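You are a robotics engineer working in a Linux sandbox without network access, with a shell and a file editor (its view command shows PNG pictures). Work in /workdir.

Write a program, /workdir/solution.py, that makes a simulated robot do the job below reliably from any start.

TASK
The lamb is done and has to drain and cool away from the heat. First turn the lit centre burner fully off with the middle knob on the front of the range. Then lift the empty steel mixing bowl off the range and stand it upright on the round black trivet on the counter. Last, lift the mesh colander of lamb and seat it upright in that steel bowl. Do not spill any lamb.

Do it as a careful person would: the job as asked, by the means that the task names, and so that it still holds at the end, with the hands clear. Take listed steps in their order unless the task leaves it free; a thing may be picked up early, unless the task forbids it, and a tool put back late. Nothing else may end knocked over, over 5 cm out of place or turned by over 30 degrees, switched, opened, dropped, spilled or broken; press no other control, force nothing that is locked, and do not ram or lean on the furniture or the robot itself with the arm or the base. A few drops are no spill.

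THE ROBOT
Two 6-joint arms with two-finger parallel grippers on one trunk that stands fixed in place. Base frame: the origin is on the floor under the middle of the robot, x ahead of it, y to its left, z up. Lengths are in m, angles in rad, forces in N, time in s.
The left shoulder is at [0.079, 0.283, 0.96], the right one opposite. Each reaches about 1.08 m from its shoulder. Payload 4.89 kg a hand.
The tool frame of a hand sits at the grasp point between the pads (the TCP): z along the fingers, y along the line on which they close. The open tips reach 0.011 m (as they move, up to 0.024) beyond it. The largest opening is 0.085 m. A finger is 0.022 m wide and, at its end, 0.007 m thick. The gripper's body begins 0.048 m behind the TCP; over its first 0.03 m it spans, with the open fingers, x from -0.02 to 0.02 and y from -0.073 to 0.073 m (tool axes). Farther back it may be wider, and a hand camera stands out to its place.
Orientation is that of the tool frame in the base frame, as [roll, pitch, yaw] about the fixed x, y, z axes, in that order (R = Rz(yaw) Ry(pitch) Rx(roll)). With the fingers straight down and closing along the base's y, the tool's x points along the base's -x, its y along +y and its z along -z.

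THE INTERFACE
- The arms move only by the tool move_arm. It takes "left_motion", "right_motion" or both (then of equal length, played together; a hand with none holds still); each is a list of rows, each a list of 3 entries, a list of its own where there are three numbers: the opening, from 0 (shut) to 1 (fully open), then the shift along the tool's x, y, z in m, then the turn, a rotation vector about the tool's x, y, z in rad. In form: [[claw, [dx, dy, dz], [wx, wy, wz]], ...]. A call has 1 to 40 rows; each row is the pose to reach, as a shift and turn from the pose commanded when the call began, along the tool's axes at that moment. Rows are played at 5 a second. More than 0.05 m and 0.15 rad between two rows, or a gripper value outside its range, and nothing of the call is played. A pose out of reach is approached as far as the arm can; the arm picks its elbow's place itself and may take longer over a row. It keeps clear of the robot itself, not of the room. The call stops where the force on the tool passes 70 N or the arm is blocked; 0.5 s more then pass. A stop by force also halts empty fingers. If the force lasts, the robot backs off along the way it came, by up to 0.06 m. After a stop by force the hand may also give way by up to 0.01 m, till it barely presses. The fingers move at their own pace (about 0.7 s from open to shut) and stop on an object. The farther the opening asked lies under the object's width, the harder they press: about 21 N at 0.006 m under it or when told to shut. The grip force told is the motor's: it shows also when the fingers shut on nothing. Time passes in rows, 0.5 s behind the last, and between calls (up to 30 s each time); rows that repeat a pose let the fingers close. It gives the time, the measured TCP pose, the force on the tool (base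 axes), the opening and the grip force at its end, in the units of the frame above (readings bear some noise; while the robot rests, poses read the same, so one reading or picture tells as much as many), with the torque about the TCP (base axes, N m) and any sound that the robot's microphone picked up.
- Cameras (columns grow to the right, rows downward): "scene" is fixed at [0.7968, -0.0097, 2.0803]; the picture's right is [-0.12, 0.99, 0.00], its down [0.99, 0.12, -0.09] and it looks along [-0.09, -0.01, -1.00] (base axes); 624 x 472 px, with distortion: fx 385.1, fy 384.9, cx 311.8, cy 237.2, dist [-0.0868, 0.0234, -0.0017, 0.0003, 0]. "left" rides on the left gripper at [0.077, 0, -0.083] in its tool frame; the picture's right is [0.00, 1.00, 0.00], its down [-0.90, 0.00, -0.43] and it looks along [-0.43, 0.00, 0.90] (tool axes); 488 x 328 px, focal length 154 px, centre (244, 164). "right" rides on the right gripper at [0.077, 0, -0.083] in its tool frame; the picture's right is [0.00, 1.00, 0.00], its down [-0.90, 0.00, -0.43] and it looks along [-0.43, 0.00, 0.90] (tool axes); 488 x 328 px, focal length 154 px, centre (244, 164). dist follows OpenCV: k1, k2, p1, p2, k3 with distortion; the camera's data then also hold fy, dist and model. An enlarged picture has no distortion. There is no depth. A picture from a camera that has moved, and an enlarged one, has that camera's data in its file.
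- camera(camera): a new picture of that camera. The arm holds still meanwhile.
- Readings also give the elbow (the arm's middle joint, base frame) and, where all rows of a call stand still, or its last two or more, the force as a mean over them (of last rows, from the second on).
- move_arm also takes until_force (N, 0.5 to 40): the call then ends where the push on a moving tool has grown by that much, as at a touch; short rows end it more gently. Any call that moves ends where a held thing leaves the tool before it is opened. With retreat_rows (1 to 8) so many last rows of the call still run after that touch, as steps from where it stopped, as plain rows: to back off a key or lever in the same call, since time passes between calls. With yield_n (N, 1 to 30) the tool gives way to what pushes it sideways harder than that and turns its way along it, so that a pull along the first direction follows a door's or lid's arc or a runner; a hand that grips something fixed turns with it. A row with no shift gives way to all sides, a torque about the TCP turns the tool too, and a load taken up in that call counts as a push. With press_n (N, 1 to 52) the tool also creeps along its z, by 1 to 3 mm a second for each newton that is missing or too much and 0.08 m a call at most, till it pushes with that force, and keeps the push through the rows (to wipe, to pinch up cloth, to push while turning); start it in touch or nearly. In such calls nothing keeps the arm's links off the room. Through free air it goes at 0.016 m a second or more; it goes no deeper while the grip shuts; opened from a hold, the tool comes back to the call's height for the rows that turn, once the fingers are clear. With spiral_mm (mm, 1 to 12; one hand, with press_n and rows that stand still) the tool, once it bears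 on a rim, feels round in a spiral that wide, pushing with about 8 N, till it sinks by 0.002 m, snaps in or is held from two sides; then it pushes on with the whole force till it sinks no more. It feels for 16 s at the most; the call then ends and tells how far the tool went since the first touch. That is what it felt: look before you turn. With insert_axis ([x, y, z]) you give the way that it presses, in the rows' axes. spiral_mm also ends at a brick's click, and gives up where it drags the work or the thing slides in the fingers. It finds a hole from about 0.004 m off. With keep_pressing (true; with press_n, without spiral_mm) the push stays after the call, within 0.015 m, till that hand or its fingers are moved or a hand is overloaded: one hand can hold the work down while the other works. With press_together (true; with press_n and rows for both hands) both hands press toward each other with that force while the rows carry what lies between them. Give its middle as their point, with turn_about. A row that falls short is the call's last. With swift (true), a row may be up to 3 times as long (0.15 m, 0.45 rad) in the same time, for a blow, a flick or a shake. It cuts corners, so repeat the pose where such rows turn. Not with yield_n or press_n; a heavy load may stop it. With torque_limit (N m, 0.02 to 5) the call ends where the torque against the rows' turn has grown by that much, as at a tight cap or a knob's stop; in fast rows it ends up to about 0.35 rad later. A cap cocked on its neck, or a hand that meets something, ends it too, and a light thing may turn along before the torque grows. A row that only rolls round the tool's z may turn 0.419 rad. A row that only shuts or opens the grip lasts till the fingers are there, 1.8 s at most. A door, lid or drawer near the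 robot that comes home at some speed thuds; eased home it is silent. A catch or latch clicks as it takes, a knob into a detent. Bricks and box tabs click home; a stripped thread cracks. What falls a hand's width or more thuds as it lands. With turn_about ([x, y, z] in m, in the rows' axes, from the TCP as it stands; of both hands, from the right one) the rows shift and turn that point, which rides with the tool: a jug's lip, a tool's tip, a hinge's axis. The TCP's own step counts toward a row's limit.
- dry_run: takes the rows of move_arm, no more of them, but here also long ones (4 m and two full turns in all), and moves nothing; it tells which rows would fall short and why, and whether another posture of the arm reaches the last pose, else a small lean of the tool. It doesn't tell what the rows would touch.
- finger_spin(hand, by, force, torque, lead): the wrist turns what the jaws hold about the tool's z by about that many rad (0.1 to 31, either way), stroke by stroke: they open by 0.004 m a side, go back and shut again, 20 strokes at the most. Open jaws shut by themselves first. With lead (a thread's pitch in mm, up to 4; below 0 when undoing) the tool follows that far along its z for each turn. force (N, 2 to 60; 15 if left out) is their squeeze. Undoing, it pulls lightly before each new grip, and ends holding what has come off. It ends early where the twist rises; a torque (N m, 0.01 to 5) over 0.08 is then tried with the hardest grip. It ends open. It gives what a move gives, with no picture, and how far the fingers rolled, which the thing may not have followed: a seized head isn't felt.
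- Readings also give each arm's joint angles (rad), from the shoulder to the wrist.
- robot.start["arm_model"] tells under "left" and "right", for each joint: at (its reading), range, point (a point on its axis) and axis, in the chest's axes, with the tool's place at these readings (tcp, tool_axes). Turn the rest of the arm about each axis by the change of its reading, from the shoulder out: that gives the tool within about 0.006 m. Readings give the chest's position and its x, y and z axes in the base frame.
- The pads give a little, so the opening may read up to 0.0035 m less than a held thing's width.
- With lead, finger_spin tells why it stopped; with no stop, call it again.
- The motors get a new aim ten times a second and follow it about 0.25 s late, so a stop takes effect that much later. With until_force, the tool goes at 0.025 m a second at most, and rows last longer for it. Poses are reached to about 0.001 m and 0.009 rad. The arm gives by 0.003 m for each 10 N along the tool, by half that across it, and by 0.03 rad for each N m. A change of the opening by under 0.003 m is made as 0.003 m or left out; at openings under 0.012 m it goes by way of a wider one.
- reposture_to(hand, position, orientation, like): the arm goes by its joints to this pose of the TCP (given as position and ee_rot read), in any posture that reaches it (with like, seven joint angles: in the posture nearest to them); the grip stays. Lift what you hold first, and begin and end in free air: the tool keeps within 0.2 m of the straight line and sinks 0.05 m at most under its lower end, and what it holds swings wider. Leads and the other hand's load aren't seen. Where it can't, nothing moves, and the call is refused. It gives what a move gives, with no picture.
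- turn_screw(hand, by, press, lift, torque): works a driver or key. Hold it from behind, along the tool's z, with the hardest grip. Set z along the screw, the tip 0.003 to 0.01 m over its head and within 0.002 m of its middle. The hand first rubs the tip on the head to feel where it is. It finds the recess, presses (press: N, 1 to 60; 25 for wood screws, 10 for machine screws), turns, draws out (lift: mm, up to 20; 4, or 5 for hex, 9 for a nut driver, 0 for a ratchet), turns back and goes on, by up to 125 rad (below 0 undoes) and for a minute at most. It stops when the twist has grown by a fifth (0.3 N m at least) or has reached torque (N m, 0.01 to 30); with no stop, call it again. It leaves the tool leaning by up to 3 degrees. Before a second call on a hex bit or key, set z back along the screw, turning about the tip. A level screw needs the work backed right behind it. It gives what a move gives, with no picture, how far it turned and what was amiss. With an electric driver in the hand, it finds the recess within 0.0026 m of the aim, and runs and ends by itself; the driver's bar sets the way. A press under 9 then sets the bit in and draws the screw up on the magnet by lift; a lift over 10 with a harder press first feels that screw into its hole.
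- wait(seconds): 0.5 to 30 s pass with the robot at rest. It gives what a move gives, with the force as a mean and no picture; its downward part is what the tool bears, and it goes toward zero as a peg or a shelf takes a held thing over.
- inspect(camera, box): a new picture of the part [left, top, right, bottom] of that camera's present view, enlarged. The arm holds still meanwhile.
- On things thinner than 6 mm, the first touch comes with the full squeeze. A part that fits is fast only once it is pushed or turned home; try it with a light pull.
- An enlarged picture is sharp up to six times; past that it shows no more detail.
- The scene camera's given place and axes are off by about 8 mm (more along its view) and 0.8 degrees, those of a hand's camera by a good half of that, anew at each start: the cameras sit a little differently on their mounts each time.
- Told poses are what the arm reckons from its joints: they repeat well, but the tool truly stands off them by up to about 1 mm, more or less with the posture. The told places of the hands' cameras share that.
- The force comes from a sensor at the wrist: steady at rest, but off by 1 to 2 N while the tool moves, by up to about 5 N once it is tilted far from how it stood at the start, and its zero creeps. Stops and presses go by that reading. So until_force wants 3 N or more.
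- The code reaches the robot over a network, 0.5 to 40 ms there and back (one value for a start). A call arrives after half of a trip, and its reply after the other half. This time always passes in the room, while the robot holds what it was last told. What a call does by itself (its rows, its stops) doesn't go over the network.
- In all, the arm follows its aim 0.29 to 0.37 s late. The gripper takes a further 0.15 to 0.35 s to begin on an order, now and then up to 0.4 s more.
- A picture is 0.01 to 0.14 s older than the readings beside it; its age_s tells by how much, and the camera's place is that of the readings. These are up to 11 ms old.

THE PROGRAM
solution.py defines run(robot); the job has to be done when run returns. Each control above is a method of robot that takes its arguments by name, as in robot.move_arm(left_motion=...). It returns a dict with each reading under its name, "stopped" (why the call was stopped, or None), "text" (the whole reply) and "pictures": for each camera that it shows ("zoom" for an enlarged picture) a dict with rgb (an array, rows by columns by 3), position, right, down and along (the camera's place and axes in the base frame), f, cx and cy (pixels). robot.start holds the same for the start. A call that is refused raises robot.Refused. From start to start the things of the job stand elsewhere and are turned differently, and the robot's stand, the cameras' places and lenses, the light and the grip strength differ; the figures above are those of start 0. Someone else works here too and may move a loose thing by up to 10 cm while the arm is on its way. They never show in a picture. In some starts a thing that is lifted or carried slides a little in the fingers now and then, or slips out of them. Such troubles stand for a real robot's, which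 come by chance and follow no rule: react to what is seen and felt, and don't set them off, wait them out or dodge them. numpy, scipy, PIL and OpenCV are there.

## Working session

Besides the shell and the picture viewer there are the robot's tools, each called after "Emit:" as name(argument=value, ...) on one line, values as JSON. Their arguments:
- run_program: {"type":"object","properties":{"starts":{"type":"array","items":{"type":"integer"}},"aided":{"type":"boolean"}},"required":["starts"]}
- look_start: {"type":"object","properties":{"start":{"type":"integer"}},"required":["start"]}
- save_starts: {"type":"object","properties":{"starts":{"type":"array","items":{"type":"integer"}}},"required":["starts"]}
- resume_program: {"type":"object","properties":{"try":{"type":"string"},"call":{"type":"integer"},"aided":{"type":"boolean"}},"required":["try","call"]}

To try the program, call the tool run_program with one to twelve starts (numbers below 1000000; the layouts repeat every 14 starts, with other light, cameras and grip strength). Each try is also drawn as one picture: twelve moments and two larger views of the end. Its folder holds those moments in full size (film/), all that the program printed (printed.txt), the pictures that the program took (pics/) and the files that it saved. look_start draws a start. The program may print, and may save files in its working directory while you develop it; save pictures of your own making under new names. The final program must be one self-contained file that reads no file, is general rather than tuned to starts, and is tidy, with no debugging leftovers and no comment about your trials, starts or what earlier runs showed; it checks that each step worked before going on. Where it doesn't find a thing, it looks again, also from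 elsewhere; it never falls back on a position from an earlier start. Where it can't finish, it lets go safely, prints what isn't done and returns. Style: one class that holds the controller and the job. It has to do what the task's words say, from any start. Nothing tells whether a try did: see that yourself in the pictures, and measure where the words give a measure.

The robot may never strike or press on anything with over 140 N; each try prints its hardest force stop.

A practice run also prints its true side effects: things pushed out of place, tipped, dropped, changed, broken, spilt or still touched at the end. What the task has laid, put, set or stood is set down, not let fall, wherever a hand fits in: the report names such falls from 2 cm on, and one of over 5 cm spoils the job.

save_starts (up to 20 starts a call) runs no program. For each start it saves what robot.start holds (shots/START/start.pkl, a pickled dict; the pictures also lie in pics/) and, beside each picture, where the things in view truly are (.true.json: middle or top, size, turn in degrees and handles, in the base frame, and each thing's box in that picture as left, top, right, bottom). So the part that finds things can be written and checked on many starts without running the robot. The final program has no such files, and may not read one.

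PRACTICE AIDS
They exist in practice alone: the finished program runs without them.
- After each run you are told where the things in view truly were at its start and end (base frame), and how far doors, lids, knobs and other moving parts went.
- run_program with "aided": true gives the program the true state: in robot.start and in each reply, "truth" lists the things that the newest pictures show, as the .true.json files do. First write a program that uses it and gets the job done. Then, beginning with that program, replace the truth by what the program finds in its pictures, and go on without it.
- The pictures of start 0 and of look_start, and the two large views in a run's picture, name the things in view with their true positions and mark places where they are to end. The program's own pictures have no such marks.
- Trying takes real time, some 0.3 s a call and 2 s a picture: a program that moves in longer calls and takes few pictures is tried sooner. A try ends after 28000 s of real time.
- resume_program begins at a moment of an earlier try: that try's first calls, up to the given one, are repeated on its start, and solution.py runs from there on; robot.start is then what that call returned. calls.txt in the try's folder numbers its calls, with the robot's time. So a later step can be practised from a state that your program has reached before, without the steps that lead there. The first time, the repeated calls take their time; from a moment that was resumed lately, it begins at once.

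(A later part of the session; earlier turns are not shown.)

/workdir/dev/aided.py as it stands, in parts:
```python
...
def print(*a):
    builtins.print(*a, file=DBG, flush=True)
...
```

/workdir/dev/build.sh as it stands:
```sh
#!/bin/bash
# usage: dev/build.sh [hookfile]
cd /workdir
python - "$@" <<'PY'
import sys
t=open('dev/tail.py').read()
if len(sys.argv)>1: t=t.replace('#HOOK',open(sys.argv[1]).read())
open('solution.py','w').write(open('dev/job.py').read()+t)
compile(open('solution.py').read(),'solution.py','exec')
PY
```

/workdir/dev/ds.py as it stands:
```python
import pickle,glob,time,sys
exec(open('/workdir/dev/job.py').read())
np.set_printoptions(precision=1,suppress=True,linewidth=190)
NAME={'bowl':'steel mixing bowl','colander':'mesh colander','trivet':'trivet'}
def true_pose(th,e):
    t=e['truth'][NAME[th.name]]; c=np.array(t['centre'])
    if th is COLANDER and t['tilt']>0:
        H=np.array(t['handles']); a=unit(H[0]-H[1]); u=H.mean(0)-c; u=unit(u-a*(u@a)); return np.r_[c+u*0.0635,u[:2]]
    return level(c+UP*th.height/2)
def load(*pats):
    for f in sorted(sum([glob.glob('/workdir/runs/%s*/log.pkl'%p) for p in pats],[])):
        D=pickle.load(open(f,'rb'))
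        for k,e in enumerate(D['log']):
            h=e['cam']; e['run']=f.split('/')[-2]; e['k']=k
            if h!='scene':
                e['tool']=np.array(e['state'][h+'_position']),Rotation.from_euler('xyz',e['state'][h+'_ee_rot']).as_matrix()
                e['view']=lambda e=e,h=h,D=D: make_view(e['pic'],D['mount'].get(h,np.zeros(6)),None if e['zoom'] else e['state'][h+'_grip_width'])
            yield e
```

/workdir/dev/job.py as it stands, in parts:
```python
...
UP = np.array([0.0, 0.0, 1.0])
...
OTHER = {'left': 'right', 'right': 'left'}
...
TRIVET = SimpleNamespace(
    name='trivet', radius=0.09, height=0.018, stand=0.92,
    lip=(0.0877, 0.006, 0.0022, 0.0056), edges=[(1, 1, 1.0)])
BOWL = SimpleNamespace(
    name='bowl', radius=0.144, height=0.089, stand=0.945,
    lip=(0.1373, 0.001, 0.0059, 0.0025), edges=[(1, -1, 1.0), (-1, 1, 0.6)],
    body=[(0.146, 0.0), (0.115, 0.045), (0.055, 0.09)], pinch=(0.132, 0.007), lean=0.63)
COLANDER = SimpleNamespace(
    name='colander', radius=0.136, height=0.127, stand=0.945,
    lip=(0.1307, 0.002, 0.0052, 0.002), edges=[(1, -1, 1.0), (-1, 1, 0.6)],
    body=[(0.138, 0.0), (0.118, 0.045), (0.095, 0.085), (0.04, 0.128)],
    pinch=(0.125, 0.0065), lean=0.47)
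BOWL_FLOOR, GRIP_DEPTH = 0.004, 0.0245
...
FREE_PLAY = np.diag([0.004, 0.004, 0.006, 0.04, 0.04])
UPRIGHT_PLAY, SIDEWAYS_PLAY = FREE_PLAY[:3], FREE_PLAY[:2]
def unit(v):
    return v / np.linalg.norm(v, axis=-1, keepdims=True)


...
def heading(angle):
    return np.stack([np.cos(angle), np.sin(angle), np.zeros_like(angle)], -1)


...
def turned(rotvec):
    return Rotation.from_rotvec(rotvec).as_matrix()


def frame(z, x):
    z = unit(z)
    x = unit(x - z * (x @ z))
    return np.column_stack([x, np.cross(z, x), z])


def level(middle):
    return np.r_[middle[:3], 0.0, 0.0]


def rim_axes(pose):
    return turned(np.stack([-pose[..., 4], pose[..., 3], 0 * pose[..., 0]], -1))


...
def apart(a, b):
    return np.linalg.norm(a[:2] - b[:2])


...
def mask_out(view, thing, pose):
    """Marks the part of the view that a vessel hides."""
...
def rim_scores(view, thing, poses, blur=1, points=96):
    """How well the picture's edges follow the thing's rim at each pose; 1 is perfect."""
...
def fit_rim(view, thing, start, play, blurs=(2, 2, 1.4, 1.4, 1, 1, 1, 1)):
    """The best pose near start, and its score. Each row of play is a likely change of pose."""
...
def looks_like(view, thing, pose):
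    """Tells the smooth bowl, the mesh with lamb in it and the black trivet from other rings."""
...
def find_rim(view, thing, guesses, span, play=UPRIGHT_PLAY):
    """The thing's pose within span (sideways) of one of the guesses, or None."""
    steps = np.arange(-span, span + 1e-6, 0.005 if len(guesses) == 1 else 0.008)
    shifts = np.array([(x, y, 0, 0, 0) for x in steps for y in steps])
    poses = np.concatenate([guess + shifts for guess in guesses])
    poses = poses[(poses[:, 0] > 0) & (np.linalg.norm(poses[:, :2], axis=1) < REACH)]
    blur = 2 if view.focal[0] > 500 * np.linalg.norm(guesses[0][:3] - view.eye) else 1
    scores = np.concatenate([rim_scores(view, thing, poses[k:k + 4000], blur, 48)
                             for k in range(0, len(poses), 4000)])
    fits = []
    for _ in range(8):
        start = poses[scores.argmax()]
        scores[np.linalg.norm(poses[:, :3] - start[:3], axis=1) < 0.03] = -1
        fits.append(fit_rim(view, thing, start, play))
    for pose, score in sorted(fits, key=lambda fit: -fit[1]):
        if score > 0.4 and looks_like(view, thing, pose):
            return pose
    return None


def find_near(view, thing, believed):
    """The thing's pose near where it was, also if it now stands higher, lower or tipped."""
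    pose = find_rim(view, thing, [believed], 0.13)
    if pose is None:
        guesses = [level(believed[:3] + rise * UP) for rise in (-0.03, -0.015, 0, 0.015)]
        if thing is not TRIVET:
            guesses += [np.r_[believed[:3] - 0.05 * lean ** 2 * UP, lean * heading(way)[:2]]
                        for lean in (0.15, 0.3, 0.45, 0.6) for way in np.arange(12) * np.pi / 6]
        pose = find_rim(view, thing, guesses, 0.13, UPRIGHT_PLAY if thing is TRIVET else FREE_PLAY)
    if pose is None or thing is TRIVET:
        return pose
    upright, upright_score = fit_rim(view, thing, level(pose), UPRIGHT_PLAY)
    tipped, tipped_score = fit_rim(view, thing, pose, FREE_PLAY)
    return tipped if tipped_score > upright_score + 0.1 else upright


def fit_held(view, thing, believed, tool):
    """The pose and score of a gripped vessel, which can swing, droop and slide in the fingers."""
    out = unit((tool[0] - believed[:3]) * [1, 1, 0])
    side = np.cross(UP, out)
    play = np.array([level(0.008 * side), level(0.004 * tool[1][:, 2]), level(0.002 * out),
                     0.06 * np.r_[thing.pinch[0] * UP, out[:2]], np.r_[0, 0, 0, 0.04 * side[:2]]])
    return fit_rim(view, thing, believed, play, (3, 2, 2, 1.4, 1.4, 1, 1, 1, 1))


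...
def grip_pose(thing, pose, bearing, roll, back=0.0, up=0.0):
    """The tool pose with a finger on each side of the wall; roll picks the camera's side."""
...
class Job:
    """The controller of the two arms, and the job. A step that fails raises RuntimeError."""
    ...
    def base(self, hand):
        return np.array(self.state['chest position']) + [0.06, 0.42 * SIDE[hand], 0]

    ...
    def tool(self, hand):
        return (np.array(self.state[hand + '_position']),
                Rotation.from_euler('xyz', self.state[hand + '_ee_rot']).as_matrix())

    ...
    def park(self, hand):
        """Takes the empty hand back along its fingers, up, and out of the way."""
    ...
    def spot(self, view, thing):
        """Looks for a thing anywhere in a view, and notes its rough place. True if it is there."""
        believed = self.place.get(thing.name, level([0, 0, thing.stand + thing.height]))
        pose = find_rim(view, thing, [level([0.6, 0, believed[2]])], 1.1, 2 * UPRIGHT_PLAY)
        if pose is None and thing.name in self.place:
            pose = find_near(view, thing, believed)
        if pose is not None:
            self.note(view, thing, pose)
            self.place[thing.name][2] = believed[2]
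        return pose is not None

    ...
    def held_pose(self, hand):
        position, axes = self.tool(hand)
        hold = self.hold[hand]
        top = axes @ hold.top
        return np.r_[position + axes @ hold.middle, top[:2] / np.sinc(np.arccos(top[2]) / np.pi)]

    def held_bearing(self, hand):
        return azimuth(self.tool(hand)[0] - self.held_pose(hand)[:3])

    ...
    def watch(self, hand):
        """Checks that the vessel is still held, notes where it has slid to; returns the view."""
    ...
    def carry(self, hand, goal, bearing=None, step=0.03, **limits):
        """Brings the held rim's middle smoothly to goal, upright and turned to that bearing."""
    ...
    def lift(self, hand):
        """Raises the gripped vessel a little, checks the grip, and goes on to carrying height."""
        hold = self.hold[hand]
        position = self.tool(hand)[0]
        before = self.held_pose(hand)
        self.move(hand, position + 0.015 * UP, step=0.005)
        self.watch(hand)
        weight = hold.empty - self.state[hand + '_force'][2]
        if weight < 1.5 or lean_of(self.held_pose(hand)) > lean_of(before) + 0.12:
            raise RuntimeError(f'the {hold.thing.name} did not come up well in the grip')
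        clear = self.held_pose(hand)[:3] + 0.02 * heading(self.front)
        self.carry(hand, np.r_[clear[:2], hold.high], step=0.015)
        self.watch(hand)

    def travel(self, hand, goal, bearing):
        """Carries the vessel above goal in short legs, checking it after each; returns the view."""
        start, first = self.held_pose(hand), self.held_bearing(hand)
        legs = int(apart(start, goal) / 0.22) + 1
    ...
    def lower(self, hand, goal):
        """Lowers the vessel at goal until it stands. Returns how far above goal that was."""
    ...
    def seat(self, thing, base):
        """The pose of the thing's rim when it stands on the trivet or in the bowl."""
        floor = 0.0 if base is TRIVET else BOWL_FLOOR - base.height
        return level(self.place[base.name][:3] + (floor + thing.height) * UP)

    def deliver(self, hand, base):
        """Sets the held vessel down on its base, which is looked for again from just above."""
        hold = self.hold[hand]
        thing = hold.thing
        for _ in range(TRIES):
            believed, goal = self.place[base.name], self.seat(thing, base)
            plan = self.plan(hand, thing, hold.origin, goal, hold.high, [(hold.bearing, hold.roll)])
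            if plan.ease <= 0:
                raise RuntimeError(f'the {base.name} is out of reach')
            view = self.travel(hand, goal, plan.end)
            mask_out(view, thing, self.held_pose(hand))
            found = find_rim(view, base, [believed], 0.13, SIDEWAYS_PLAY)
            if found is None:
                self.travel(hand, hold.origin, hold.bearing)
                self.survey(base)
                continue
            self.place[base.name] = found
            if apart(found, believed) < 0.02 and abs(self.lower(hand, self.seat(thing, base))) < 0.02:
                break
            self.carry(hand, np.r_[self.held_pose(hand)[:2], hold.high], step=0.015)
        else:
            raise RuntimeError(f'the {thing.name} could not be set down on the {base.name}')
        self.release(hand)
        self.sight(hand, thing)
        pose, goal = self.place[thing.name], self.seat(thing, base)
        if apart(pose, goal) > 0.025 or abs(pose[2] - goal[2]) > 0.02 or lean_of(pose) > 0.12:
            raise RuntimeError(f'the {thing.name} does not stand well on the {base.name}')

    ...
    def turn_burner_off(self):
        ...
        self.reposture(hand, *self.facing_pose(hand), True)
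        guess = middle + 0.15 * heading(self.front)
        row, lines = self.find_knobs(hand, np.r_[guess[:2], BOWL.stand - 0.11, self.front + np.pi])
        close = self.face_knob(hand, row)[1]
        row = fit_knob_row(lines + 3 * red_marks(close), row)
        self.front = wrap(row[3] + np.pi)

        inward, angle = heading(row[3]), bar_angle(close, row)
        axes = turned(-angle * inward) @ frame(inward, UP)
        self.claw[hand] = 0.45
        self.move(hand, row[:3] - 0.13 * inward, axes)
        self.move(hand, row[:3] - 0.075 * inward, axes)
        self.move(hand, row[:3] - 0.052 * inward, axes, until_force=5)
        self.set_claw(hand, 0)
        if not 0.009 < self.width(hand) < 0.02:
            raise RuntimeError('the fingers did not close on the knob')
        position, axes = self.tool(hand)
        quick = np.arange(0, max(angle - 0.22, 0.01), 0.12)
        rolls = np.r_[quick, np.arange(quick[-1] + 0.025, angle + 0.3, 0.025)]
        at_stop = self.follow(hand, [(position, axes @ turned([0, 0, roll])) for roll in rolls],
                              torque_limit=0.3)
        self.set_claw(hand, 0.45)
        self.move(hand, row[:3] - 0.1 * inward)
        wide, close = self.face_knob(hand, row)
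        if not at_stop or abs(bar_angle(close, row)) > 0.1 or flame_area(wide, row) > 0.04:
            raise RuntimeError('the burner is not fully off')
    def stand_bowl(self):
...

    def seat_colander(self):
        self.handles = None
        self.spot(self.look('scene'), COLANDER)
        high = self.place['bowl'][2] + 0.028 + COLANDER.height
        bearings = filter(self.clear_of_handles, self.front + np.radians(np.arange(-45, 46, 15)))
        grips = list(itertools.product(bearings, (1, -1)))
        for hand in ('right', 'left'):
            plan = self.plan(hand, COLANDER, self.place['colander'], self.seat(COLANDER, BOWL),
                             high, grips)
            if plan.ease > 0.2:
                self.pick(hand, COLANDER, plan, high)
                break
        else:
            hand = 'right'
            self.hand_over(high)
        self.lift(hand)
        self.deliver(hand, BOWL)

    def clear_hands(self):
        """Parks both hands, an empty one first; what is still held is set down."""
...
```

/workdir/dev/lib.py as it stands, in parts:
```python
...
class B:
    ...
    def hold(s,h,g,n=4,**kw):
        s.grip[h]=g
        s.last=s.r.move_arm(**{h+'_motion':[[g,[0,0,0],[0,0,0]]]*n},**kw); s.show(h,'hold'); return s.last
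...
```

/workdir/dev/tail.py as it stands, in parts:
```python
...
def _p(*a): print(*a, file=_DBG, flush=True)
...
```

View /workdir/dev/v.png

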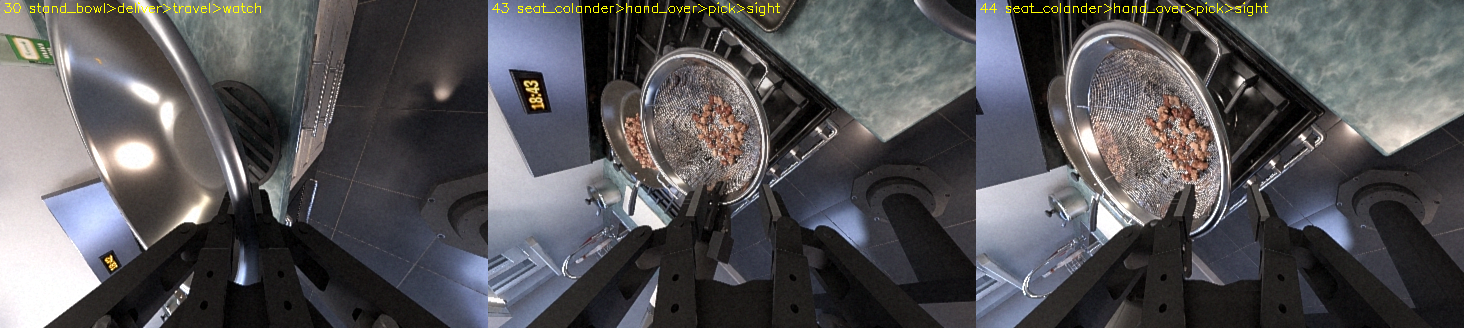

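```bash
cd /workdir; cat > dev/t19.py <<'EOF'
exec(open('dev/ds.py').read())
from multiprocessing import Pool
cv2.setNumThreads(1)
def fr(view, thing, guesses, span, play, nms, n, refit, step):
    steps = np.arange(-span, span + 1e-6, step)
    shifts = np.array([(x, y, 0, 0, 0) for x in steps for y in steps])
    poses = np.concatenate([guess + shifts for guess in guesses])
    blur = 2 if view.focal[0] > 500 * np.linalg.norm(guesses[0][:3] - view.eye) else 1
    scores = np.concatenate([rim_scores(view, thing, poses[k:k + 4000], blur, 48) for k in range(0, len(poses), 4000)])
    fits = []
    for _ in range(n):
        start = poses[scores.argmax()]
        scores[np.linalg.norm(poses[:, :3] - start[:3], axis=1) < nms] = -1
        fits.append(fit_rim(view, thing, start, play))
    for pose, score in sorted(fits, key=lambda fit: -fit[1]):
        if score > 0.4 and looks_like(view, thing, pose):
            if refit:
                p2,s2=fit_rim(view,thing,pose,refit*play)
                if s2>score: return p2
            return pose
L=list(load('014_start0','014_start5','014_start25','017')); C=[]
for i,e in enumerate(L):
    tag=e['tag']
    if tag.endswith('sight') and not (e['cam']=='right' and 'hand_over' in tag):
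        th=TRIVET if tag=='stand_bowl>sight' else BOWL if 'bowl' in tag else COLANDER; C.append((i,th.name,None))
    elif tag.endswith('deliver>travel>watch') and L[i+1]['tag'].endswith('lower>watch'):
        C.append((i,'trivet' if 'bowl' in tag else 'bowl','bowl' if 'bowl' in tag else 'colander'))
TH={t.name:t for t in (BOWL,COLANDER,TRIVET)}
VAR=[(0.03,8,0,0.005),(0.01,10,0,0.005),(0.03,8,2,0.005),(0.012,10,2,0.004),(0.008,12,0,0.003)]
def job(c):
    i,n,m=c; e=L[i]; th=TH[n]; P=true_pose(th,e); v=e['view'](); rng=np.random.default_rng(i); out=[]
    if m: mask_out(v,TH[m],true_pose(TH[m],e))
    for rep in range(3):
        g=level(P[:3]+np.r_[rng.uniform(-.07,.07,2),rng.normal(-0.001,0.002)])
        for var in VAR:
            t0=time.process_time(); p=fr(v,th,[g],0.13,SIDEWAYS_PLAY if m else UPRIGHT_PLAY,*var)
            out.append(((n,m),var,999 if p is None else apart(p,P)*1e3,time.process_time()-t0))
    return out
R={}
for o in Pool(8).map(job,C):
    for k,var,err,t in o: R.setdefault((str(k),var),[]).append((err,t))
for k,v in sorted(R.items()): v=np.array(v); print(k,len(v),'med %.1f p90 %.1f max %.1f  >8: %d  t %.2f'%(np.median(v[:,0]),np.percentile(v[:,0],90),v[:,0].max(),(v[:,0]>8).sum(),v[:,1].mean()))
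EOF
nproc; OMP_NUM_THREADS=1 python dev/t19.py
```

```text
2
("('bowl', 'colander')", (0.008, 12, 0, 0.003)) 33 med 1.4 p90 3.0 max 3.9  >8: 0  t 0.61
("('bowl', 'colander')", (0.01, 10, 0, 0.005)) 33 med 1.3 p90 3.0 max 3.9  >8: 0  t 0.46
("('bowl', 'colander')", (0.012, 10, 2, 0.004)) 33 med 1.4 p90 3.1 max 3.5  >8: 0  t 0.52
("('bowl', 'colander')", (0.03, 8, 0, 0.005)) 33 med 1.3 p90 3.5 max 5.8  >8: 0  t 0.38
("('bowl', 'colander')", (0.03, 8, 2, 0.005)) 33 med 1.2 p90 3.0 max 3.5  >8: 0  t 0.41
("('bowl', None)", (0.008, 12, 0, 0.003)) 99 med 1.9 p90 3.7 max 5.9  >8: 0  t 0.61
("('bowl', None)", (0.01, 10, 0, 0.005)) 99 med 2.1 p90 3.7 max 5.9  >8: 0  t 0.46
("('bowl', None)", (0.012, 10, 2, 0.004)) 99 med 2.1 p90 3.7 max 5.9  >8: 0  t 0.52
("('bowl', None)", (0.03, 8, 0, 0.005)) 99 med 1.9 p90 4.3 max 5.9  >8: 0  t 0.38
("('bowl', None)", (0.03, 8, 2, 0.005)) 99 med 2.0 p90 3.8 max 5.9  >8: 0  t 0.42
("('colander', None)", (0.008, 12, 0, 0.003)) 102 med 2.0 p90 5.0 max 9.1  >8: 3  t 0.60
("('colander', None)", (0.01, 10, 0, 0.005)) 102 med 2.0 p90 5.0 max 9.1  >8: 4  t 0.45
("('colander', None)", (0.012, 10, 2, 0.004)) 102 med 2.0 p90 5.1 max 9.0  >8: 4  t 0.52
("('colander', None)", (0.03, 8, 0, 0.005)) 102 med 2.0 p90 6.7 max 999.0  >8: 7  t 0.38
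("('colander', None)", (0.03, 8, 2, 0.005)) 102 med 2.0 p90 5.1 max 999.0  >8: 7  t 0.41
("('trivet', 'bowl')", (0.008, 12, 0, 0.003)) 33 med 1.8 p90 3.3 max 4.3  >8: 0  t 0.42
("('trivet', 'bowl')", (0.01, 10, 0, 0.005)) 33 med 1.7 p90 3.3 max 4.2  >8: 0  t 0.32
("('trivet', 'bowl')", (0.012, 10, 2, 0.004)) 33 med 1.7 p90 3.3 max 4.3  >8: 0  t 0.36
("('trivet', 'bowl')", (0.03, 8, 0, 0.005)) 33 med 2.3 p90 9.1 max 14.3  >8: 4  t 0.26
("('trivet', 'bowl')", (0.03, 8, 2, 0.005)) 33 med 1.7 p90 3.3 max 4.2  >8: 0  t 0.29
("('trivet', None)", (0.008, 12, 0, 0.003)) 33 med 1.2 p90 1.7 max 2.8  >8: 0  t 0.42
("('trivet', None)", (0.01, 10, 0, 0.005)) 33 med 1.1 p90 1.8 max 2.8  >8: 0  t 0.32
("('trivet', None)", (0.012, 10, 2, 0.004)) 33 med 1.2 p90 1.7 max 2.7  >8: 0  t 0.36
("('trivet', None)", (0.03, 8, 0, 0.005)) 33 med 1.1 p90 1.7 max 2.8  >8: 0  t 0.26
("('trivet', None)", (0.03, 8, 2, 0.005)) 33 med 1.2 p90 1.6 max 2.7  >8: 0  t 0.29
```

```bash
cd /workdir; python - <<'EOF'
s=open('dev/job.py').read()
def rep(a,b):
    global s
    assert s.count(a)==1,(s.count(a),a)
    s=s.replace(a,b)
rep("""    for _ in range(8):
        start = poses[scores.argmax()]
        scores[np.linalg.norm(poses[:, :3] - start[:3], axis=1) < 0.03] = -1""","""    for _ in range(10):
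        start = poses[scores.argmax()]
        scores[np.linalg.norm(poses[:, :3] - start[:3], axis=1) < 0.008 + 0.02 * span] = -1""")
rep("def find_near(view, thing, believed):","def find_near(view, thing, believed, hanging=False):")
rep("""fit_rim(view, thing, pose, FREE_PLAY)
    return tipped if tipped_score > upright_score + 0.1 else upright""","""fit_rim(view, thing, pose, FREE_PLAY / 2)
    return tipped if hanging or tipped_score > upright_score + 0.1 else upright""")
rep("""        pose = find_near(view, thing, believed)
        if pose is None:
            self.park(hand)""","""        pose = find_near(view, thing, believed, bool(self.hold[OTHER[hand]]))
        if pose is None:
            self.park(hand)""")
open('dev/job.py','w').write(s)
EOF
dev/build.sh
```

```text
(no output)
```

Emit:
run_program(starts=[1,3,9,10,11,13,4003,5004], aided=true)

```text
start 1: the program ran to its end; ended at 284 s after 193 calls; force stops 0; side effects: none; picture: runs/018_start1/film.png
truly, at the start (base frame, m): centre burner knob middle [0.765, 0.2, 0.832], turned to 90.0 degrees (shut 0.0, open 165.0); steel mixing bowl middle [0.941, -0.021, 0.99], turned -90.0 degrees; trivet middle [0.819, -0.437, 0.929], turned 76.0 degrees; mesh colander middle [0.931, 0.429, 1.009], turned -90.0 degrees; bowl top [0.941, -0.021, 0.949], turned -90.0 degrees; wooden spatula middle [0.86, 0.144, 0.949], turned 84.0 degrees
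truly, at the end (base frame, m): centre burner knob middle [0.765, 0.2, 0.832], turned to -0.0 degrees (shut 0.0, open 165.0); steel mixing bowl middle [0.823, -0.435, 0.983], turned -89.0 degrees; trivet middle [0.819, -0.437, 0.929], turned 76.0 degrees; mesh colander middle [0.807, -0.441, 1.006], turned -107.0 degrees; bowl top [0.823, -0.435, 0.942], turned -89.0 degrees
truly, parts that move: centre burner knob turns from 0 (shut) to 165 (open) degrees: 90 at the start, -0 to 90.3 on the way, -0 at the end; back left burner knob turns from 0 (shut) to 165 (open) degrees: 0 at the start, 0 to 0 on the way, 0 at the end; front left burner knob turns from 0 (shut) to 165 (open) degrees: 0 at the start, 0 to 0 on the way, 0 at the end; oven light knob turns from 0 (shut) to 90 (open) degrees: 0 at the start, 0 to 0 on the way, 0 at the end; front right burner knob turns from 0 (shut) to 165 (open) degrees: 0 at the start, 0 to 0 on the way, 0 at the end; back right burner knob turns from 0 (shut) to 165 (open) degrees: 0 at the start, 0 to 0 on the way, 0 at the end; oven dial turns from 0 (shut) to 260 (open) degrees: 0 at the start, 0 to 0 on the way, 0 at the end; oven door turns from 0 (shut) to 88 (open) degrees: -0 at the start, -0 to -0 on the way, -0 at the end
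Done: the burner is off, and the colander sits in the bowl on the trivet.

start 3: the program ran to its end; ended at 280 s after 193 calls; force stops 0; side effects: none; picture: runs/018_start3/film.png
truly, at the start (base frame, m): centre burner knob middle [0.765, 0.2, 0.832], turned to 90.0 degrees (shut 0.0, open 165.0); steel mixing bowl middle [0.941, -0.021, 0.99], turned -90.0 degrees; trivet middle [0.781, -0.436, 0.929], turned 150.0 degrees; mesh colander middle [0.931, 0.429, 1.009], turned -90.0 degrees; bowl top [0.941, -0.021, 0.949], turned -90.0 degrees
truly, at the end (base frame, m): centre burner knob middle [0.765, 0.2, 0.832], turned to -0.0 degrees (shut 0.0, open 165.0); steel mixing bowl middle [0.777, -0.434, 0.983], turned -90.0 degrees; trivet middle [0.781, -0.436, 0.929], turned 150.0 degrees; mesh colander middle [0.775, -0.431, 1.006], turned -108.0 degrees; bowl top [0.777, -0.434, 0.942], turned -90.0 degrees
truly, parts that move: centre burner knob turns from 0 (shut) to 165 (open) degrees: 90 at the start, -0 to 90 on the way, -0 at the end; back left burner knob turns from 0 (shut) to 165 (open) degrees: 0 at the start, 0 to 0 on the way, 0 at the end; front left burner knob turns from 0 (shut) to 165 (open) degrees: 0 at the start, 0 to 0 on the way, 0 at the end; oven light knob turns from 0 (shut) to 90 (open) degrees: 0 at the start, 0 to 0 on the way, 0 at the end; front right burner knob turns from 0 (shut) to 165 (open) degrees: 0 at the start, 0 to 0 on the way, 0 at the end; back right burner knob turns from 0 (shut) to 165 (open) degrees: 0 at the start, 0 to 0 on the way, 0 at the end; oven dial turns from 0 (shut) to 260 (open) degrees: 0 at the start, 0 to 0 on the way, 0 at the end; oven door turns from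 0 (shut) to 88 (open) degrees: -0 at the start, -0 to -0 on the way, -0 at the end
Done: the burner is off, and the colander sits in the bowl on the trivet.

start 9: the program ran to its end; ended at 280 s after 199 calls; force stops 0; side effects: none; picture: runs/018_start9/film.png
truly, at the start (base frame, m): centre burner knob middle [0.715, 0.25, 0.832], turned to 90.0 degrees (shut 0.0, open 165.0); steel mixing bowl middle [0.891, 0.029, 0.99], turned -90.0 degrees; trivet middle [0.769, -0.455, 0.929], turned 100.0 degrees; mesh colander middle [0.881, 0.479, 1.009], turned -90.0 degrees; bowl top [0.891, 0.029, 0.949], turned -90.0 degrees; wooden spatula middle [0.81, 0.194, 0.949], turned 84.0 degrees; oven dial middle [0.715, -0.075, 0.832], turned to 0.0 degrees (shut 0.0, open 260.0); back right burner knob middle [0.715, 0.01, 0.832], turned to 0.0 degrees (shut 0.0, open 165.0)
truly, at the end (base frame, m): centre burner knob middle [0.715, 0.25, 0.832], turned to -0.0 degrees (shut 0.0, open 165.0); steel mixing bowl middle [0.765, -0.46, 0.983], turned -92.0 degrees; trivet middle [0.769, -0.455, 0.929], turned 100.0 degrees; mesh colander middle [0.759, -0.458, 1.006], turned -120.0 degrees; bowl top [0.765, -0.46, 0.942], turned -92.0 degrees
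truly, parts that move: centre burner knob turns from 0 (shut) to 165 (open) degrees: 90 at the start, -0 to 90.3 on the way, -0 at the end; oven dial turns from 0 (shut) to 260 (open) degrees: 0 at the start, 0 to 0 on the way, 0 at the end; back right burner knob turns from 0 (shut) to 165 (open) degrees: 0 at the start, 0 to 0 on the way, 0 at the end; back left burner knob turns from 0 (shut) to 165 (open) degrees: 0 at the start, 0 to 0 on the way, 0 at the end; front left burner knob turns from 0 (shut) to 165 (open) degrees: 0 at the start, 0 to 0 on the way, 0 at the end; oven light knob turns from 0 (shut) to 90 (open) degrees: 0 at the start, 0 to 0 on the way, 0 at the end; front right burner knob turns from 0 (shut) to 165 (open) degrees: 0 at the start, 0 to 0 on the way, 0 at the end; oven door turns from 0 (shut) to 88 (open) degrees: -0 at the start, -0 to -0 on the way, -0 at the end
Done: the burner is off, and the colander sits in the bowl on the trivet.

start 10: the program ran to its end; ended at 284 s after 198 calls; force stops 0; side effects: none; picture: runs/018_start10/film.png
truly, at the start (base frame, m): centre burner knob middle [0.715, 0.15, 0.832], turned to 90.0 degrees (shut 0.0, open 165.0); steel mixing bowl middle [0.891, -0.071, 0.99], turned -90.0 degrees; trivet middle [0.764, -0.593, 0.929], turned 23.0 degrees; mesh colander middle [0.881, 0.379, 1.009], turned -90.0 degrees; bowl top [0.891, -0.071, 0.949], turned -90.0 degrees
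truly, at the end (base frame, m): centre burner knob middle [0.715, 0.15, 0.832], turned to 0.0 degrees (shut 0.0, open 165.0); steel mixing bowl middle [0.765, -0.594, 0.983], turned -90.0 degrees; trivet middle [0.764, -0.593, 0.929], turned 23.0 degrees; mesh colander middle [0.766, -0.591, 1.006], turned -106.0 degrees; bowl top [0.765, -0.594, 0.942], turned -90.0 degrees
truly, parts that move: centre burner knob turns from 0 (shut) to 165 (open) degrees: 90 at the start, -0 to 90.8 on the way, 0 at the end; back left burner knob turns from 0 (shut) to 165 (open) degrees: 0 at the start, 0 to 0 on the way, 0 at the end; oven light knob turns from 0 (shut) to 90 (open) degrees: 0 at the start, 0 to 0 on the way, 0 at the end; front left burner knob turns from 0 (shut) to 165 (open) degrees: 0 at the start, 0 to 0 on the way, 0 at the end; front right burner knob turns from 0 (shut) to 165 (open) degrees: 0 at the start, 0 to 0 on the way, 0 at the end; back right burner knob turns from 0 (shut) to 165 (open) degrees: 0 at the start, 0 to 0 on the way, 0 at the end; oven dial turns from 0 (shut) to 260 (open) degrees: 0 at the start, 0 to 0 on the way, 0 at the end; oven door turns from 0 (shut) to 88 (open) degrees: -0 at the start, -0 to -0 on the way, -0 at the end
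Done: the burner is off, and the colander sits in the bowl on the trivet.

start 11: the program ran to its end; ended at 292 s after 199 calls; force stops 0; side effects: none; picture: runs/018_start11/film.png
truly, at the start (base frame, m): centre burner knob middle [0.666, 0.2, 0.832], turned to 90.0 degrees (shut 0.0, open 165.0); steel mixing bowl middle [0.841, -0.022, 0.99], turned -90.0 degrees; trivet middle [0.674, -0.465, 0.929], turned 159.0 degrees; mesh colander middle [0.831, 0.429, 1.009], turned -90.0 degrees; bowl top [0.841, -0.022, 0.949], turned -90.0 degrees
truly, at the end (base frame, m): centre burner knob middle [0.666, 0.2, 0.832], turned to -0.0 degrees (shut 0.0, open 165.0); steel mixing bowl middle [0.667, -0.466, 0.983], turned -93.0 degrees; mesh colander middle [0.657, -0.465, 1.006], turned -106.0 degrees; bowl top [0.667, -0.466, 0.942], turned -93.0 degrees
truly, parts that move: centre burner knob turns from 0 (shut) to 165 (open) degrees: 90 at the start, -0 to 90 on the way, -0 at the end; back left burner knob turns from 0 (shut) to 165 (open) degrees: 0 at the start, 0 to 0 on the way, 0 at the end; front left burner knob turns from 0 (shut) to 165 (open) degrees: 0 at the start, 0 to 0 on the way, 0 at the end; oven light knob turns from 0 (shut) to 90 (open) degrees: 0 at the start, 0 to 0 on the way, 0 at the end; front right burner knob turns from 0 (shut) to 165 (open) degrees: 0 at the start, 0 to 0 on the way, 0 at the end; back right burner knob turns from 0 (shut) to 165 (open) degrees: 0 at the start, 0 to 0 on the way, 0 at the end; oven dial turns from 0 (shut) to 260 (open) degrees: 0 at the start, 0 to 0 on the way, 0 at the end; oven door turns from 0 (shut) to 88 (open) degrees: -0 at the start, -0 to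 -0 on the way, -0 at the end
Done: the burner is off, and the colander sits in the bowl on the trivet.

start 13: the program ran to its end; ended at 283 s after 199 calls; force stops 0; side effects: none; picture: runs/018_start13/film.png
truly, at the start (base frame, m): centre burner knob middle [0.715, 0.25, 0.832], turned to 90.0 degrees (shut 0.0, open 165.0); steel mixing bowl middle [0.891, 0.029, 0.99], turned -90.0 degrees; trivet middle [0.733, -0.412, 0.929], turned 21.0 degrees; mesh colander middle [0.881, 0.479, 1.009], turned -90.0 degrees; bowl top [0.891, 0.029, 0.949], turned -90.0 degrees; wooden spatula middle [0.81, 0.194, 0.949], turned 84.0 degrees; front left burner knob middle [0.715, 0.405, 0.832], turned to 0.0 degrees (shut 0.0, open 165.0); back left burner knob middle [0.715, 0.49, 0.832], turned to 0.0 degrees (shut 0.0, open 165.0)
truly, at the end (base frame, m): centre burner knob middle [0.715, 0.25, 0.832], turned to -0.0 degrees (shut 0.0, open 165.0); steel mixing bowl middle [0.728, -0.413, 0.983], turned -91.0 degrees; trivet middle [0.733, -0.412, 0.929], turned 21.0 degrees; mesh colander middle [0.723, -0.412, 1.006], turned -108.0 degrees; bowl top [0.728, -0.413, 0.942], turned -91.0 degrees
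truly, parts that move: centre burner knob turns from 0 (shut) to 165 (open) degrees: 90 at the start, -0 to 95.4 on the way, -0 at the end; front left burner knob turns from 0 (shut) to 165 (open) degrees: 0 at the start, 0 to 0 on the way, 0 at the end; back left burner knob turns from 0 (shut) to 165 (open) degrees: 0 at the start, 0 to 0 on the way, 0 at the end; oven light knob turns from 0 (shut) to 90 (open) degrees: 0 at the start, 0 to 0 on the way, 0 at the end; front right burner knob turns from 0 (shut) to 165 (open) degrees: 0 at the start, 0 to 0 on the way, 0 at the end; back right burner knob turns from 0 (shut) to 165 (open) degrees: 0 at the start, 0 to 0 on the way, 0 at the end; oven dial turns from 0 (shut) to 260 (open) degrees: 0 at the start, 0 to 0 on the way, 0 at the end; oven door turns from 0 (shut) to 88 (open) degrees: -0 at the start, -0 to -0 on the way, -0 at the end
Done: the burner is off, and the colander sits in the bowl on the trivet.

start 4003: the program ran to its end; ended at 274 s after 199 calls; force stops 0; side effects: none; picture: runs/018_start4003/film.png
truly, at the start (base frame, m): centre burner knob middle [0.716, 0.25, 0.832], turned to 90.0 degrees (shut 0.0, open 165.0); steel mixing bowl middle [0.891, 0.028, 0.99], turned -90.0 degrees; trivet middle [0.733, -0.412, 0.929], turned 21.0 degrees; mesh colander middle [0.881, 0.479, 1.009], turned -90.0 degrees; bowl top [0.891, 0.028, 0.949], turned -90.0 degrees; oven dial middle [0.715, -0.075, 0.832], turned to 0.0 degrees (shut 0.0, open 260.0); back right burner knob middle [0.715, 0.01, 0.832], turned to 0.0 degrees (shut 0.0, open 165.0); front left burner knob middle [0.716, 0.405, 0.832], turned to 0.0 degrees (shut 0.0, open 165.0)
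truly, at the end (base frame, m): centre burner knob middle [0.716, 0.25, 0.832], turned to -0.0 degrees (shut 0.0, open 165.0); steel mixing bowl middle [0.735, -0.412, 0.983], turned -91.0 degrees; trivet middle [0.733, -0.412, 0.929], turned 21.0 degrees; mesh colander middle [0.734, -0.409, 1.006], turned -106.0 degrees; bowl top [0.735, -0.412, 0.942], turned -91.0 degrees
truly, parts that move: centre burner knob turns from 0 (shut) to 165 (open) degrees: 90 at the start, -0 to 95.4 on the way, -0 at the end; oven dial turns from 0 (shut) to 260 (open) degrees: 0 at the start, 0 to 0 on the way, 0 at the end; back right burner knob turns from 0 (shut) to 165 (open) degrees: 0 at the start, 0 to 0 on the way, 0 at the end; front left burner knob turns from 0 (shut) to 165 (open) degrees: 0 at the start, 0 to 0 on the way, 0 at the end; back left burner knob turns from 0 (shut) to 165 (open) degrees: 0 at the start, 0 to 0 on the way, 0 at the end; oven light knob turns from 0 (shut) to 90 (open) degrees: 0 at the start, 0 to 0 on the way, 0 at the end; front right burner knob turns from 0 (shut) to 165 (open) degrees: 0 at the start, 0 to 0 on the way, 0 at the end; oven door turns from 0 (shut) to 88 (open) degrees: -0 at the start, -0 to -0 on the way, -0 at the end
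Done: the burner is off, and the colander sits in the bowl on the trivet.

start 5004: the program ran to its end; ended at 272 s after 193 calls; force stops 0; side effects: none; picture: runs/018_start5004/film.png
truly, at the start (base frame, m): centre burner knob middle [0.766, 0.2, 0.832], turned to 90.0 degrees (shut 0.0, open 165.0); steel mixing bowl middle [0.941, -0.022, 0.99], turned -90.0 degrees; trivet middle [0.803, -0.319, 0.929], turned 44.0 degrees; mesh colander middle [0.931, 0.429, 1.009], turned -90.0 degrees; bowl top [0.941, -0.022, 0.949], turned -90.0 degrees; oven dial middle [0.765, -0.125, 0.832], turned to 0.0 degrees (shut 0.0, open 260.0); back right burner knob middle [0.765, -0.04, 0.832], turned to 0.0 degrees (shut 0.0, open 165.0)
truly, at the end (base frame, m): centre burner knob middle [0.766, 0.2, 0.832], turned to -0.0 degrees (shut 0.0, open 165.0); steel mixing bowl middle [0.801, -0.322, 0.983], turned -91.0 degrees; trivet middle [0.803, -0.319, 0.929], turned 44.0 degrees; mesh colander middle [0.801, -0.324, 1.006], turned -87.0 degrees; bowl top [0.801, -0.322, 0.942], turned -91.0 degrees
truly, parts that move: centre burner knob turns from 0 (shut) to 165 (open) degrees: 90 at the start, -0 to 91.3 on the way, -0 at the end; oven dial turns from 0 (shut) to 260 (open) degrees: 0 at the start, 0 to 0 on the way, 0 at the end; back right burner knob turns from 0 (shut) to 165 (open) degrees: 0 at the start, 0 to 0 on the way, 0 at the end; back left burner knob turns from 0 (shut) to 165 (open) degrees: 0 at the start, 0 to 0 on the way, 0 at the end; front left burner knob turns from 0 (shut) to 165 (open) degrees: 0 at the start, 0 to 0 on the way, 0 at the end; oven light knob turns from 0 (shut) to 90 (open)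 degrees: 0 at the start, 0 to 0 on the way, 0 at the end; front right burner knob turns from 0 (shut) to 165 (open) degrees: 0 at the start, 0 to 0 on the way, 0 at the end; oven door turns from 0 (shut) to 88 (open) degrees: -0 at the start, -0 to -0 on the way, -0 at the end
Done: the burner is off, and the colander sits in the bowl on the trivet.
```

```bash
cd /workdir; cp dev/job.py dev/job_v1.py; python dev/sm.py 018; for k in 13 4003; do grep -E "bar_angle|fit_knob|find_mount|STOP turn" runs/018_start$k/dbg.txt | cut -c1-220; done;  grep -v "^#.* pic " runs/018_start1/dbg.txt | cut -c1-170 | tail -12; grep -h -E "fit_held" runs/018*/dbg.txt | awk '{print}' | grep -E "tilt ([3-9]|[1-9][0-9])\)" | cut -c1-170
```

```text
018_start1 sight xy3 z-3..1 t1 held xy12 z-3..1 t2 minsc 0.54 r-bow b0 w9.2 miss3 l-col b-36 w10.4 r-col b36 w10.8 miss2 END t=283.7 cpu 16.8
018_start10 sight xy5 z-2..1 t1 held xy4 z-1..1 t2 minsc 0.46 r-bow b0 w9.1 miss2 l-col b-36 w10.4 r-col b36 w10.4 miss4 END t=283.7 cpu 17.8
018_start11 sight xy4 z-3..1 t1 held xy6 z-3..1 t3 minsc 0.54 r-bow b0 w9.2 miss1 l-col b-36 w10.8 r-col b36 w11.6 miss1 END t=292.4 cpu 17.5
018_start13 sight xy5 z-2..2 t0 held xy7 z-2..1 t2 minsc 0.56 r-bow b0 w9.7 miss2 l-col b-36 w10.4 r-col b36 w10.8 miss-1 END t=282.7 cpu 17.3
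018_start3 sight xy4 z-2..2 t2 held xy3 z-2..3 t2 minsc 0.48 r-bow b0 w9.2 miss-0 l-col b-36 w10.5 r-col b36 w10.8 miss-0 END t=280.1 cpu 17.4
018_start4003 sight xy5 z-5..2 t0 held xy4 z-3..1 t1 minsc 0.59 r-bow b0 w10.4 miss6 l-col b-36 w10.7 r-col b36 w10.4 miss0 END t=274.0 cpu 17.4
018_start5004 sight xy3 z-1..1 t1 held xy6 z-3..0 t3 minsc 0.52 r-bow b0 w9.2 miss-0 l-col b-36 w10.8 r-col b36 w10.8 miss0 END t=271.5 cpu 17.4
018_start9 sight xy4 z-3..1 t0 held xy6 z-3..0 t1 minsc 0.47 r-bow b0 w9.1 miss2 l-col b-21 w10.8 r-col b36 w10.8 miss5 END t=280.0 cpu 17.6
     find_mount [-0.7  1.4 -3.2  1.   6.3  0.2]
     fit_knob_row [0.7312 0.2494 0.8327 0.0029] [0.732, 0.25, 0.832]
     fit_knob_row [0.731  0.2491 0.8332 0.0035] [0.732, 0.25, 0.832]
     bar_angle 93
#42 t=63.7 STOP turn_burner_off left stopped in row 5 (left hand): the torque grew by the amount asked; the commanded pose is now the measured one [0.6788, 0.2494, 0.8312] [2.0, 5.0, -4.1] 0.0148 []
     bar_angle -1
     find_mount [-0.9  1.6 -3.6  6.5  0.1  2.6]
     find_mount [ 1.1 -0.9  0.3  8.2  0.7 -6.9]
     fit_knob_row [0.7307 0.25   0.8329 0.0011] [0.732, 0.25, 0.832]
     fit_knob_row [0.7304 0.2501 0.8334 0.0009] [0.732, 0.25, 0.832]
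     bar_angle 93
#42 t=62.4 STOP turn_burner_off left stopped in row 5 (left hand): the torque grew by the amount asked; the commanded pose is now the measured one [0.6778, 0.2491, 0.8327] [3.9, 0.4, -1.7] 0.0148 []
     bar_angle 0
     find_mount [ -0.4  -0.5  -0.7   0.6 -10.4  -7.3]
     fit_held colander [ 0.8755 -0.2263  1.1809] lean 0.3 ERR [11.1  3.7 -2.6] (tilt 2) score 0.66; believed score 0.45 shift [ 6. -2. -1.  9. -1.]
     watch right F [0.2, -1.7, -3.7] T [0.01, 0.41, 0.07] w 0.0108 g 21.3 -> [ 0.8755 -0.2263  1.1809] lean 0.3 ERR [11.1  3.7 -2.6] (tilt 2)
     fit_held colander [ 0.8237 -0.4315  1.1807] lean 0.8 ERR [ 9.8  3.3 -1.8] (tilt 2) score 0.61; believed score 0.60 shift [-1.  1.  0.  6. -2.]
     watch right F [0.4, -1.2, -4.0] T [0.0, 0.45, 0.01] w 0.0108 g 21.4 -> [ 0.8249 -0.4321  1.1805] lean 0.5 ERR [11.4  2.6 -2. ] (tilt 2)
     find_rim bowl n=1 [ 0.8248 -0.4353  1.026 ] lean 0.0 ERR [ 0.8 -1.3 -1.5] (tilt 0) score 0.71
     fit_held colander [ 0.8268 -0.4334  1.082 ] lean 0.3 ERR [13.5  4.7 -3.5] (tilt 2) score 0.68; believed score 0.63 shift [ 2.  2. -1. -3. -7.]
     watch right F [0.3, -1.4, -3.9] T [0.04, 0.47, 0.05] w 0.0108 g 21.7 -> [ 0.8251 -0.4352  1.083 ] lean 0.5 ERR [11.6  2.5 -2.5] (tilt 2)
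#185 t=270.1 STOP seat_colander>deliver>lower>move right stopped in row 8 (right hand): the force on the tool changed by as much as was asked; the commanded pose now lies
     lower miss 0.0025 F [0.2, -1.5, -1.6]
     find_rim colander n=1 [ 0.8086 -0.4404  1.0694] lean 0.6 ERR [ 1.1  0.2 -0.1] (tilt 0) score 0.77
     find_near colander [ 0.8093 -0.4403  1.068 ] lean 0.0 ERR [ 2.3  0.7 -1.5] (tilt 0) score 0.77
END t=283.7 cpu 16.8
     fit_held colander [ 0.8417 -0.0249  1.1056] lean 3.8 ERR [ 5.6 -0.8  0.3] (tilt 3) score 0.75; believed score 0.73 shift [ 1. -0. -0. -1. -2.]
     fit_held colander [ 0.9324 -0.0196  1.1067] lean 3.5 ERR [3.4 1.7 0.3] (tilt 3) score 0.72; believed score 0.59 shift [-0. -1.  1.  4.  1.]
```

```bash
cd /workdir; cat > dev/t20.py <<'EOF'
exec(open('dev/ds.py').read())
from multiprocessing import Pool
cv2.setNumThreads(1)
def fh(view,thing,believed,tool,rad,sl):
    out = unit((tool[0] - believed[:3]) * [1, 1, 0]); side = np.cross(UP, out)
    play = np.array([level(0.008 * side), level(sl * tool[1][:, 2]), level(rad * tool[1][:,1]), 0.06 * np.r_[thing.pinch[0] * UP, out[:2]], np.r_[0, 0, 0, 0.04 * side[:2]]])
    return fit_rim(view, thing, believed, play, (3,2,2,1.4,1.4,1,1,1,1))
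def fo(view,thing,believed,tool): return fit_held(view,thing,believed,tool)
def f3(view,thing,believed,tool,rad=0.0007):
    # rigid rotations about the lip between the pads
    lip=tool[0]-GRIP_DEPTH*tool[1][:,2]; arm=believed[:3]-lip
    rot=lambda w: np.r_[np.cross(w,arm),np.cross(w,UP)[:2]]
    play=np.array([level(0.004*tool[1][:,2]),level(rad*tool[1][:,1]),level(0.002*tool[1][:,0]),rot(0.05*tool[1][:,0]),rot(0.05*tool[1][:,1]),rot(0.03*tool[1][:,2])])
    return fit_rim(view, thing, believed, play, (3,2,2,1.4,1.4,1,1,1,1))
VAR={'old':fo,'y.0007':lambda *a:fh(*a,0.0007,0.004),'rot':f3,'rot.0015':lambda *a:f3(*a,0.0015)}
S=[];cur={}
for e in load('014_start0','014_start5','014_start25','017','018'):
    if e['tag'].endswith('pick'): cur[e['cam']]=[e]; S.append(cur[e['cam']])
    elif e['tag'].endswith('watch'): cur[e['cam']].append(e)
def job(i):
    seq=S[i]; th=BOWL if 'bowl' in seq[0]['tag'] else COLANDER; V=[e['view']() for e in seq]; out=[]
    for nm,f in VAR.items():
        rng=np.random.default_rng(i); P=true_pose(th,seq[0]); P=P+level(rng.normal(0,0.0015,3)); rel=None; errs=[]
        for e,v in zip(seq,V):
            p,R=e['tool']
            if rel is not None: top=R@rel[1]; P=np.r_[p+R@rel[0],top[:2]]
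            q,s=f(v,th,P,e['tool'])
            if rel is None or s>max(0.4,rim_scores(v,th,P[None])[0]+0.15): P=q; rel=R.T@(q[:3]-p),R.T@rim_axes(q)[:,2]
            T=true_pose(th,e); b=lambda q:q[:3]-rim_axes(q)[:,2]*th.height/2
            errs.append([apart(b(P),b(T))*1e3,abs(P[2]-T[2])*1e3,np.degrees(np.linalg.norm(P[3:]-T[3:])),s*10])
        out.append((th.name,nm,np.r_[errs[-1][:3],min(x[3] for x in errs)]))
    return out
R={}
for o in Pool(2).map(job,range(len(S))):
    for a,b,c in o: R.setdefault((a,b),[]).append(c)
for k,E in sorted(R.items()): E=np.array(E); print(k,len(E),'mean',E.mean(0),'p90',np.percentile(E,90,axis=0),'max',E.max(0),'minsc',E[:,3].min().round(1))
EOF
OMP_NUM_THREADS=1 python dev/t20.py
```

```text
('bowl', 'old') 19 mean [3.2 1.2 1.1 5.8] p90 [6.2 2.  1.7 6.9] max [7.2 3.1 1.9 7.1] minsc 4.5
('bowl', 'rot') 19 mean [4.1 1.5 1.1 6. ] p90 [6.7 2.7 1.8 7.1] max [10.   3.8  2.1  7.3] minsc 5.3
('bowl', 'rot.0015') 19 mean [2.9 1.  1.1 6. ] p90 [4.6 2.  1.6 6.9] max [7.6 2.5 1.7 7.2] minsc 5.4
('bowl', 'y.0007') 19 mean [3.7 1.2 1.2 6. ] p90 [5.5 2.3 1.7 7.1] max [10.8  2.5  2.2  7.3] minsc 5.4
('colander', 'old') 36 mean [4.3 1.6 0.9 5.6] p90 [6.7 2.9 1.6 6.1] max [8.  4.7 2.  6.4] minsc 4.4
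('colander', 'rot') 36 mean [3.5 1.4 0.8 5.7] p90 [6.1 2.7 1.5 6.3] max [8.4 3.1 2.1 6.5] minsc 4.7
('colander', 'rot.0015') 36 mean [4.1 1.7 0.9 5.6] p90 [6.3 3.2 1.6 6.2] max [8.4 4.3 2.1 6.5] minsc 4.5
('colander', 'y.0007') 36 mean [3.3 1.4 0.8 5.5] p90 [5.3 2.7 1.5 6.1] max [7.3 2.9 2.1 6.5] minsc 4.2
```

```bash
cd /workdir; python - <<'EOF'
s=open('dev/job.py').read()
def rep(a,b):
    global s
    assert s.count(a)==1,(s.count(a),a)
    s=s.replace(a,b)
rep("""    play = np.array([level(0.008 * side), level(0.004 * tool[1][:, 2]), level(0.002 * out),
                     0.06""","""    play = np.array([level(0.008 * side), level(0.004 * tool[1][:, 2]), level(0.001 * tool[1][:, 1]),
                     0.06""")
rep("axes = turned(-angle * inward) @ frame(inward, UP)","axes = turned(-(angle - 0.05) * inward) @ frame(inward, UP)")
rep("quick = np.arange(0, max(angle - 0.22, 0.01), 0.12)","quick = np.arange(0, max(angle - 0.27, 0.01), 0.12)")
rep("""        self.carry(hand, np.r_[clear[:2], hold.high], step=0.015)
        self.watch(hand)
""","""        self.carry(hand, np.r_[clear[:2], hold.high], step=0.015)
        self.watch(hand)
        best, axes = grip_pose(hold.thing, self.held_pose(hand), self.held_bearing(hand), hold.roll)
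        if (best - self.tool(hand)[0]) @ axes[:, 2] > 0.013:
            raise RuntimeError(f'the {hold.thing.name} has slid too far toward the fingertips')
""")
rep("""            if apart(found, believed) < 0.02 and abs(self.lower(hand, self.seat(thing, base))) < 0.02:
                break
            self.carry(hand, np.r_[self.held_pose(hand)[:2], hold.high], step=0.015)
""","""            if base is BOWL and not self.bowl_on_trivet():
                raise RuntimeError('the bowl is no longer on the trivet')
            if apart(found, believed) < 0.02:
                if -0.01 < self.lower(hand, self.seat(thing, base)) < 0.02:
                    break
                self.carry(hand, np.r_[self.held_pose(hand)[:2], hold.high], step=0.015)
""")
rep("""    def deliver(self, hand, base):""","""    def bowl_on_trivet(self):
        return apart(self.place['bowl'], self.place['trivet']) < 0.04

    def deliver(self, hand, base):""")
rep("""    def seat_colander(self):
""","""    def seat_colander(self):
        if not self.bowl_on_trivet():
            self.stand_bowl()
            self.clear_hands()
""")
open('dev/job.py','w').write(s)
EOF
cat > dev/h_move.py <<'EOF'
# stale beliefs: as if things had been moved by 10 cm
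_rng=np.random.default_rng(); _once=set()
def _shift(self,*names):
    d=level(0.1*heading(_rng.uniform(0,6.283)))
    for n in names: self.place[n]=self.place[n]+d
    print('SHIFT',names,d[:2]); _p('SHIFT',names,d[:2])
def _first(k):
    if k in _once: return False
    _once.add(k); return True
_pick=Job.pick
def pick(self,hand,thing,plan,high):
    if _first('pick'+thing.name): _shift(self,thing.name)
    return _pick(self,hand,thing,plan,high)
Job.pick=pick
_del=Job.deliver
def deliver(self,hand,base):
    if _first('del'+base.name):
        if base is TRIVET: _shift(self,'trivet')
        else: _shift(self,'bowl')
    return _del(self,hand,base)
Job.deliver=deliver
EOF
dev/build.sh dev/h_move.py
```

```text
(no output)
```

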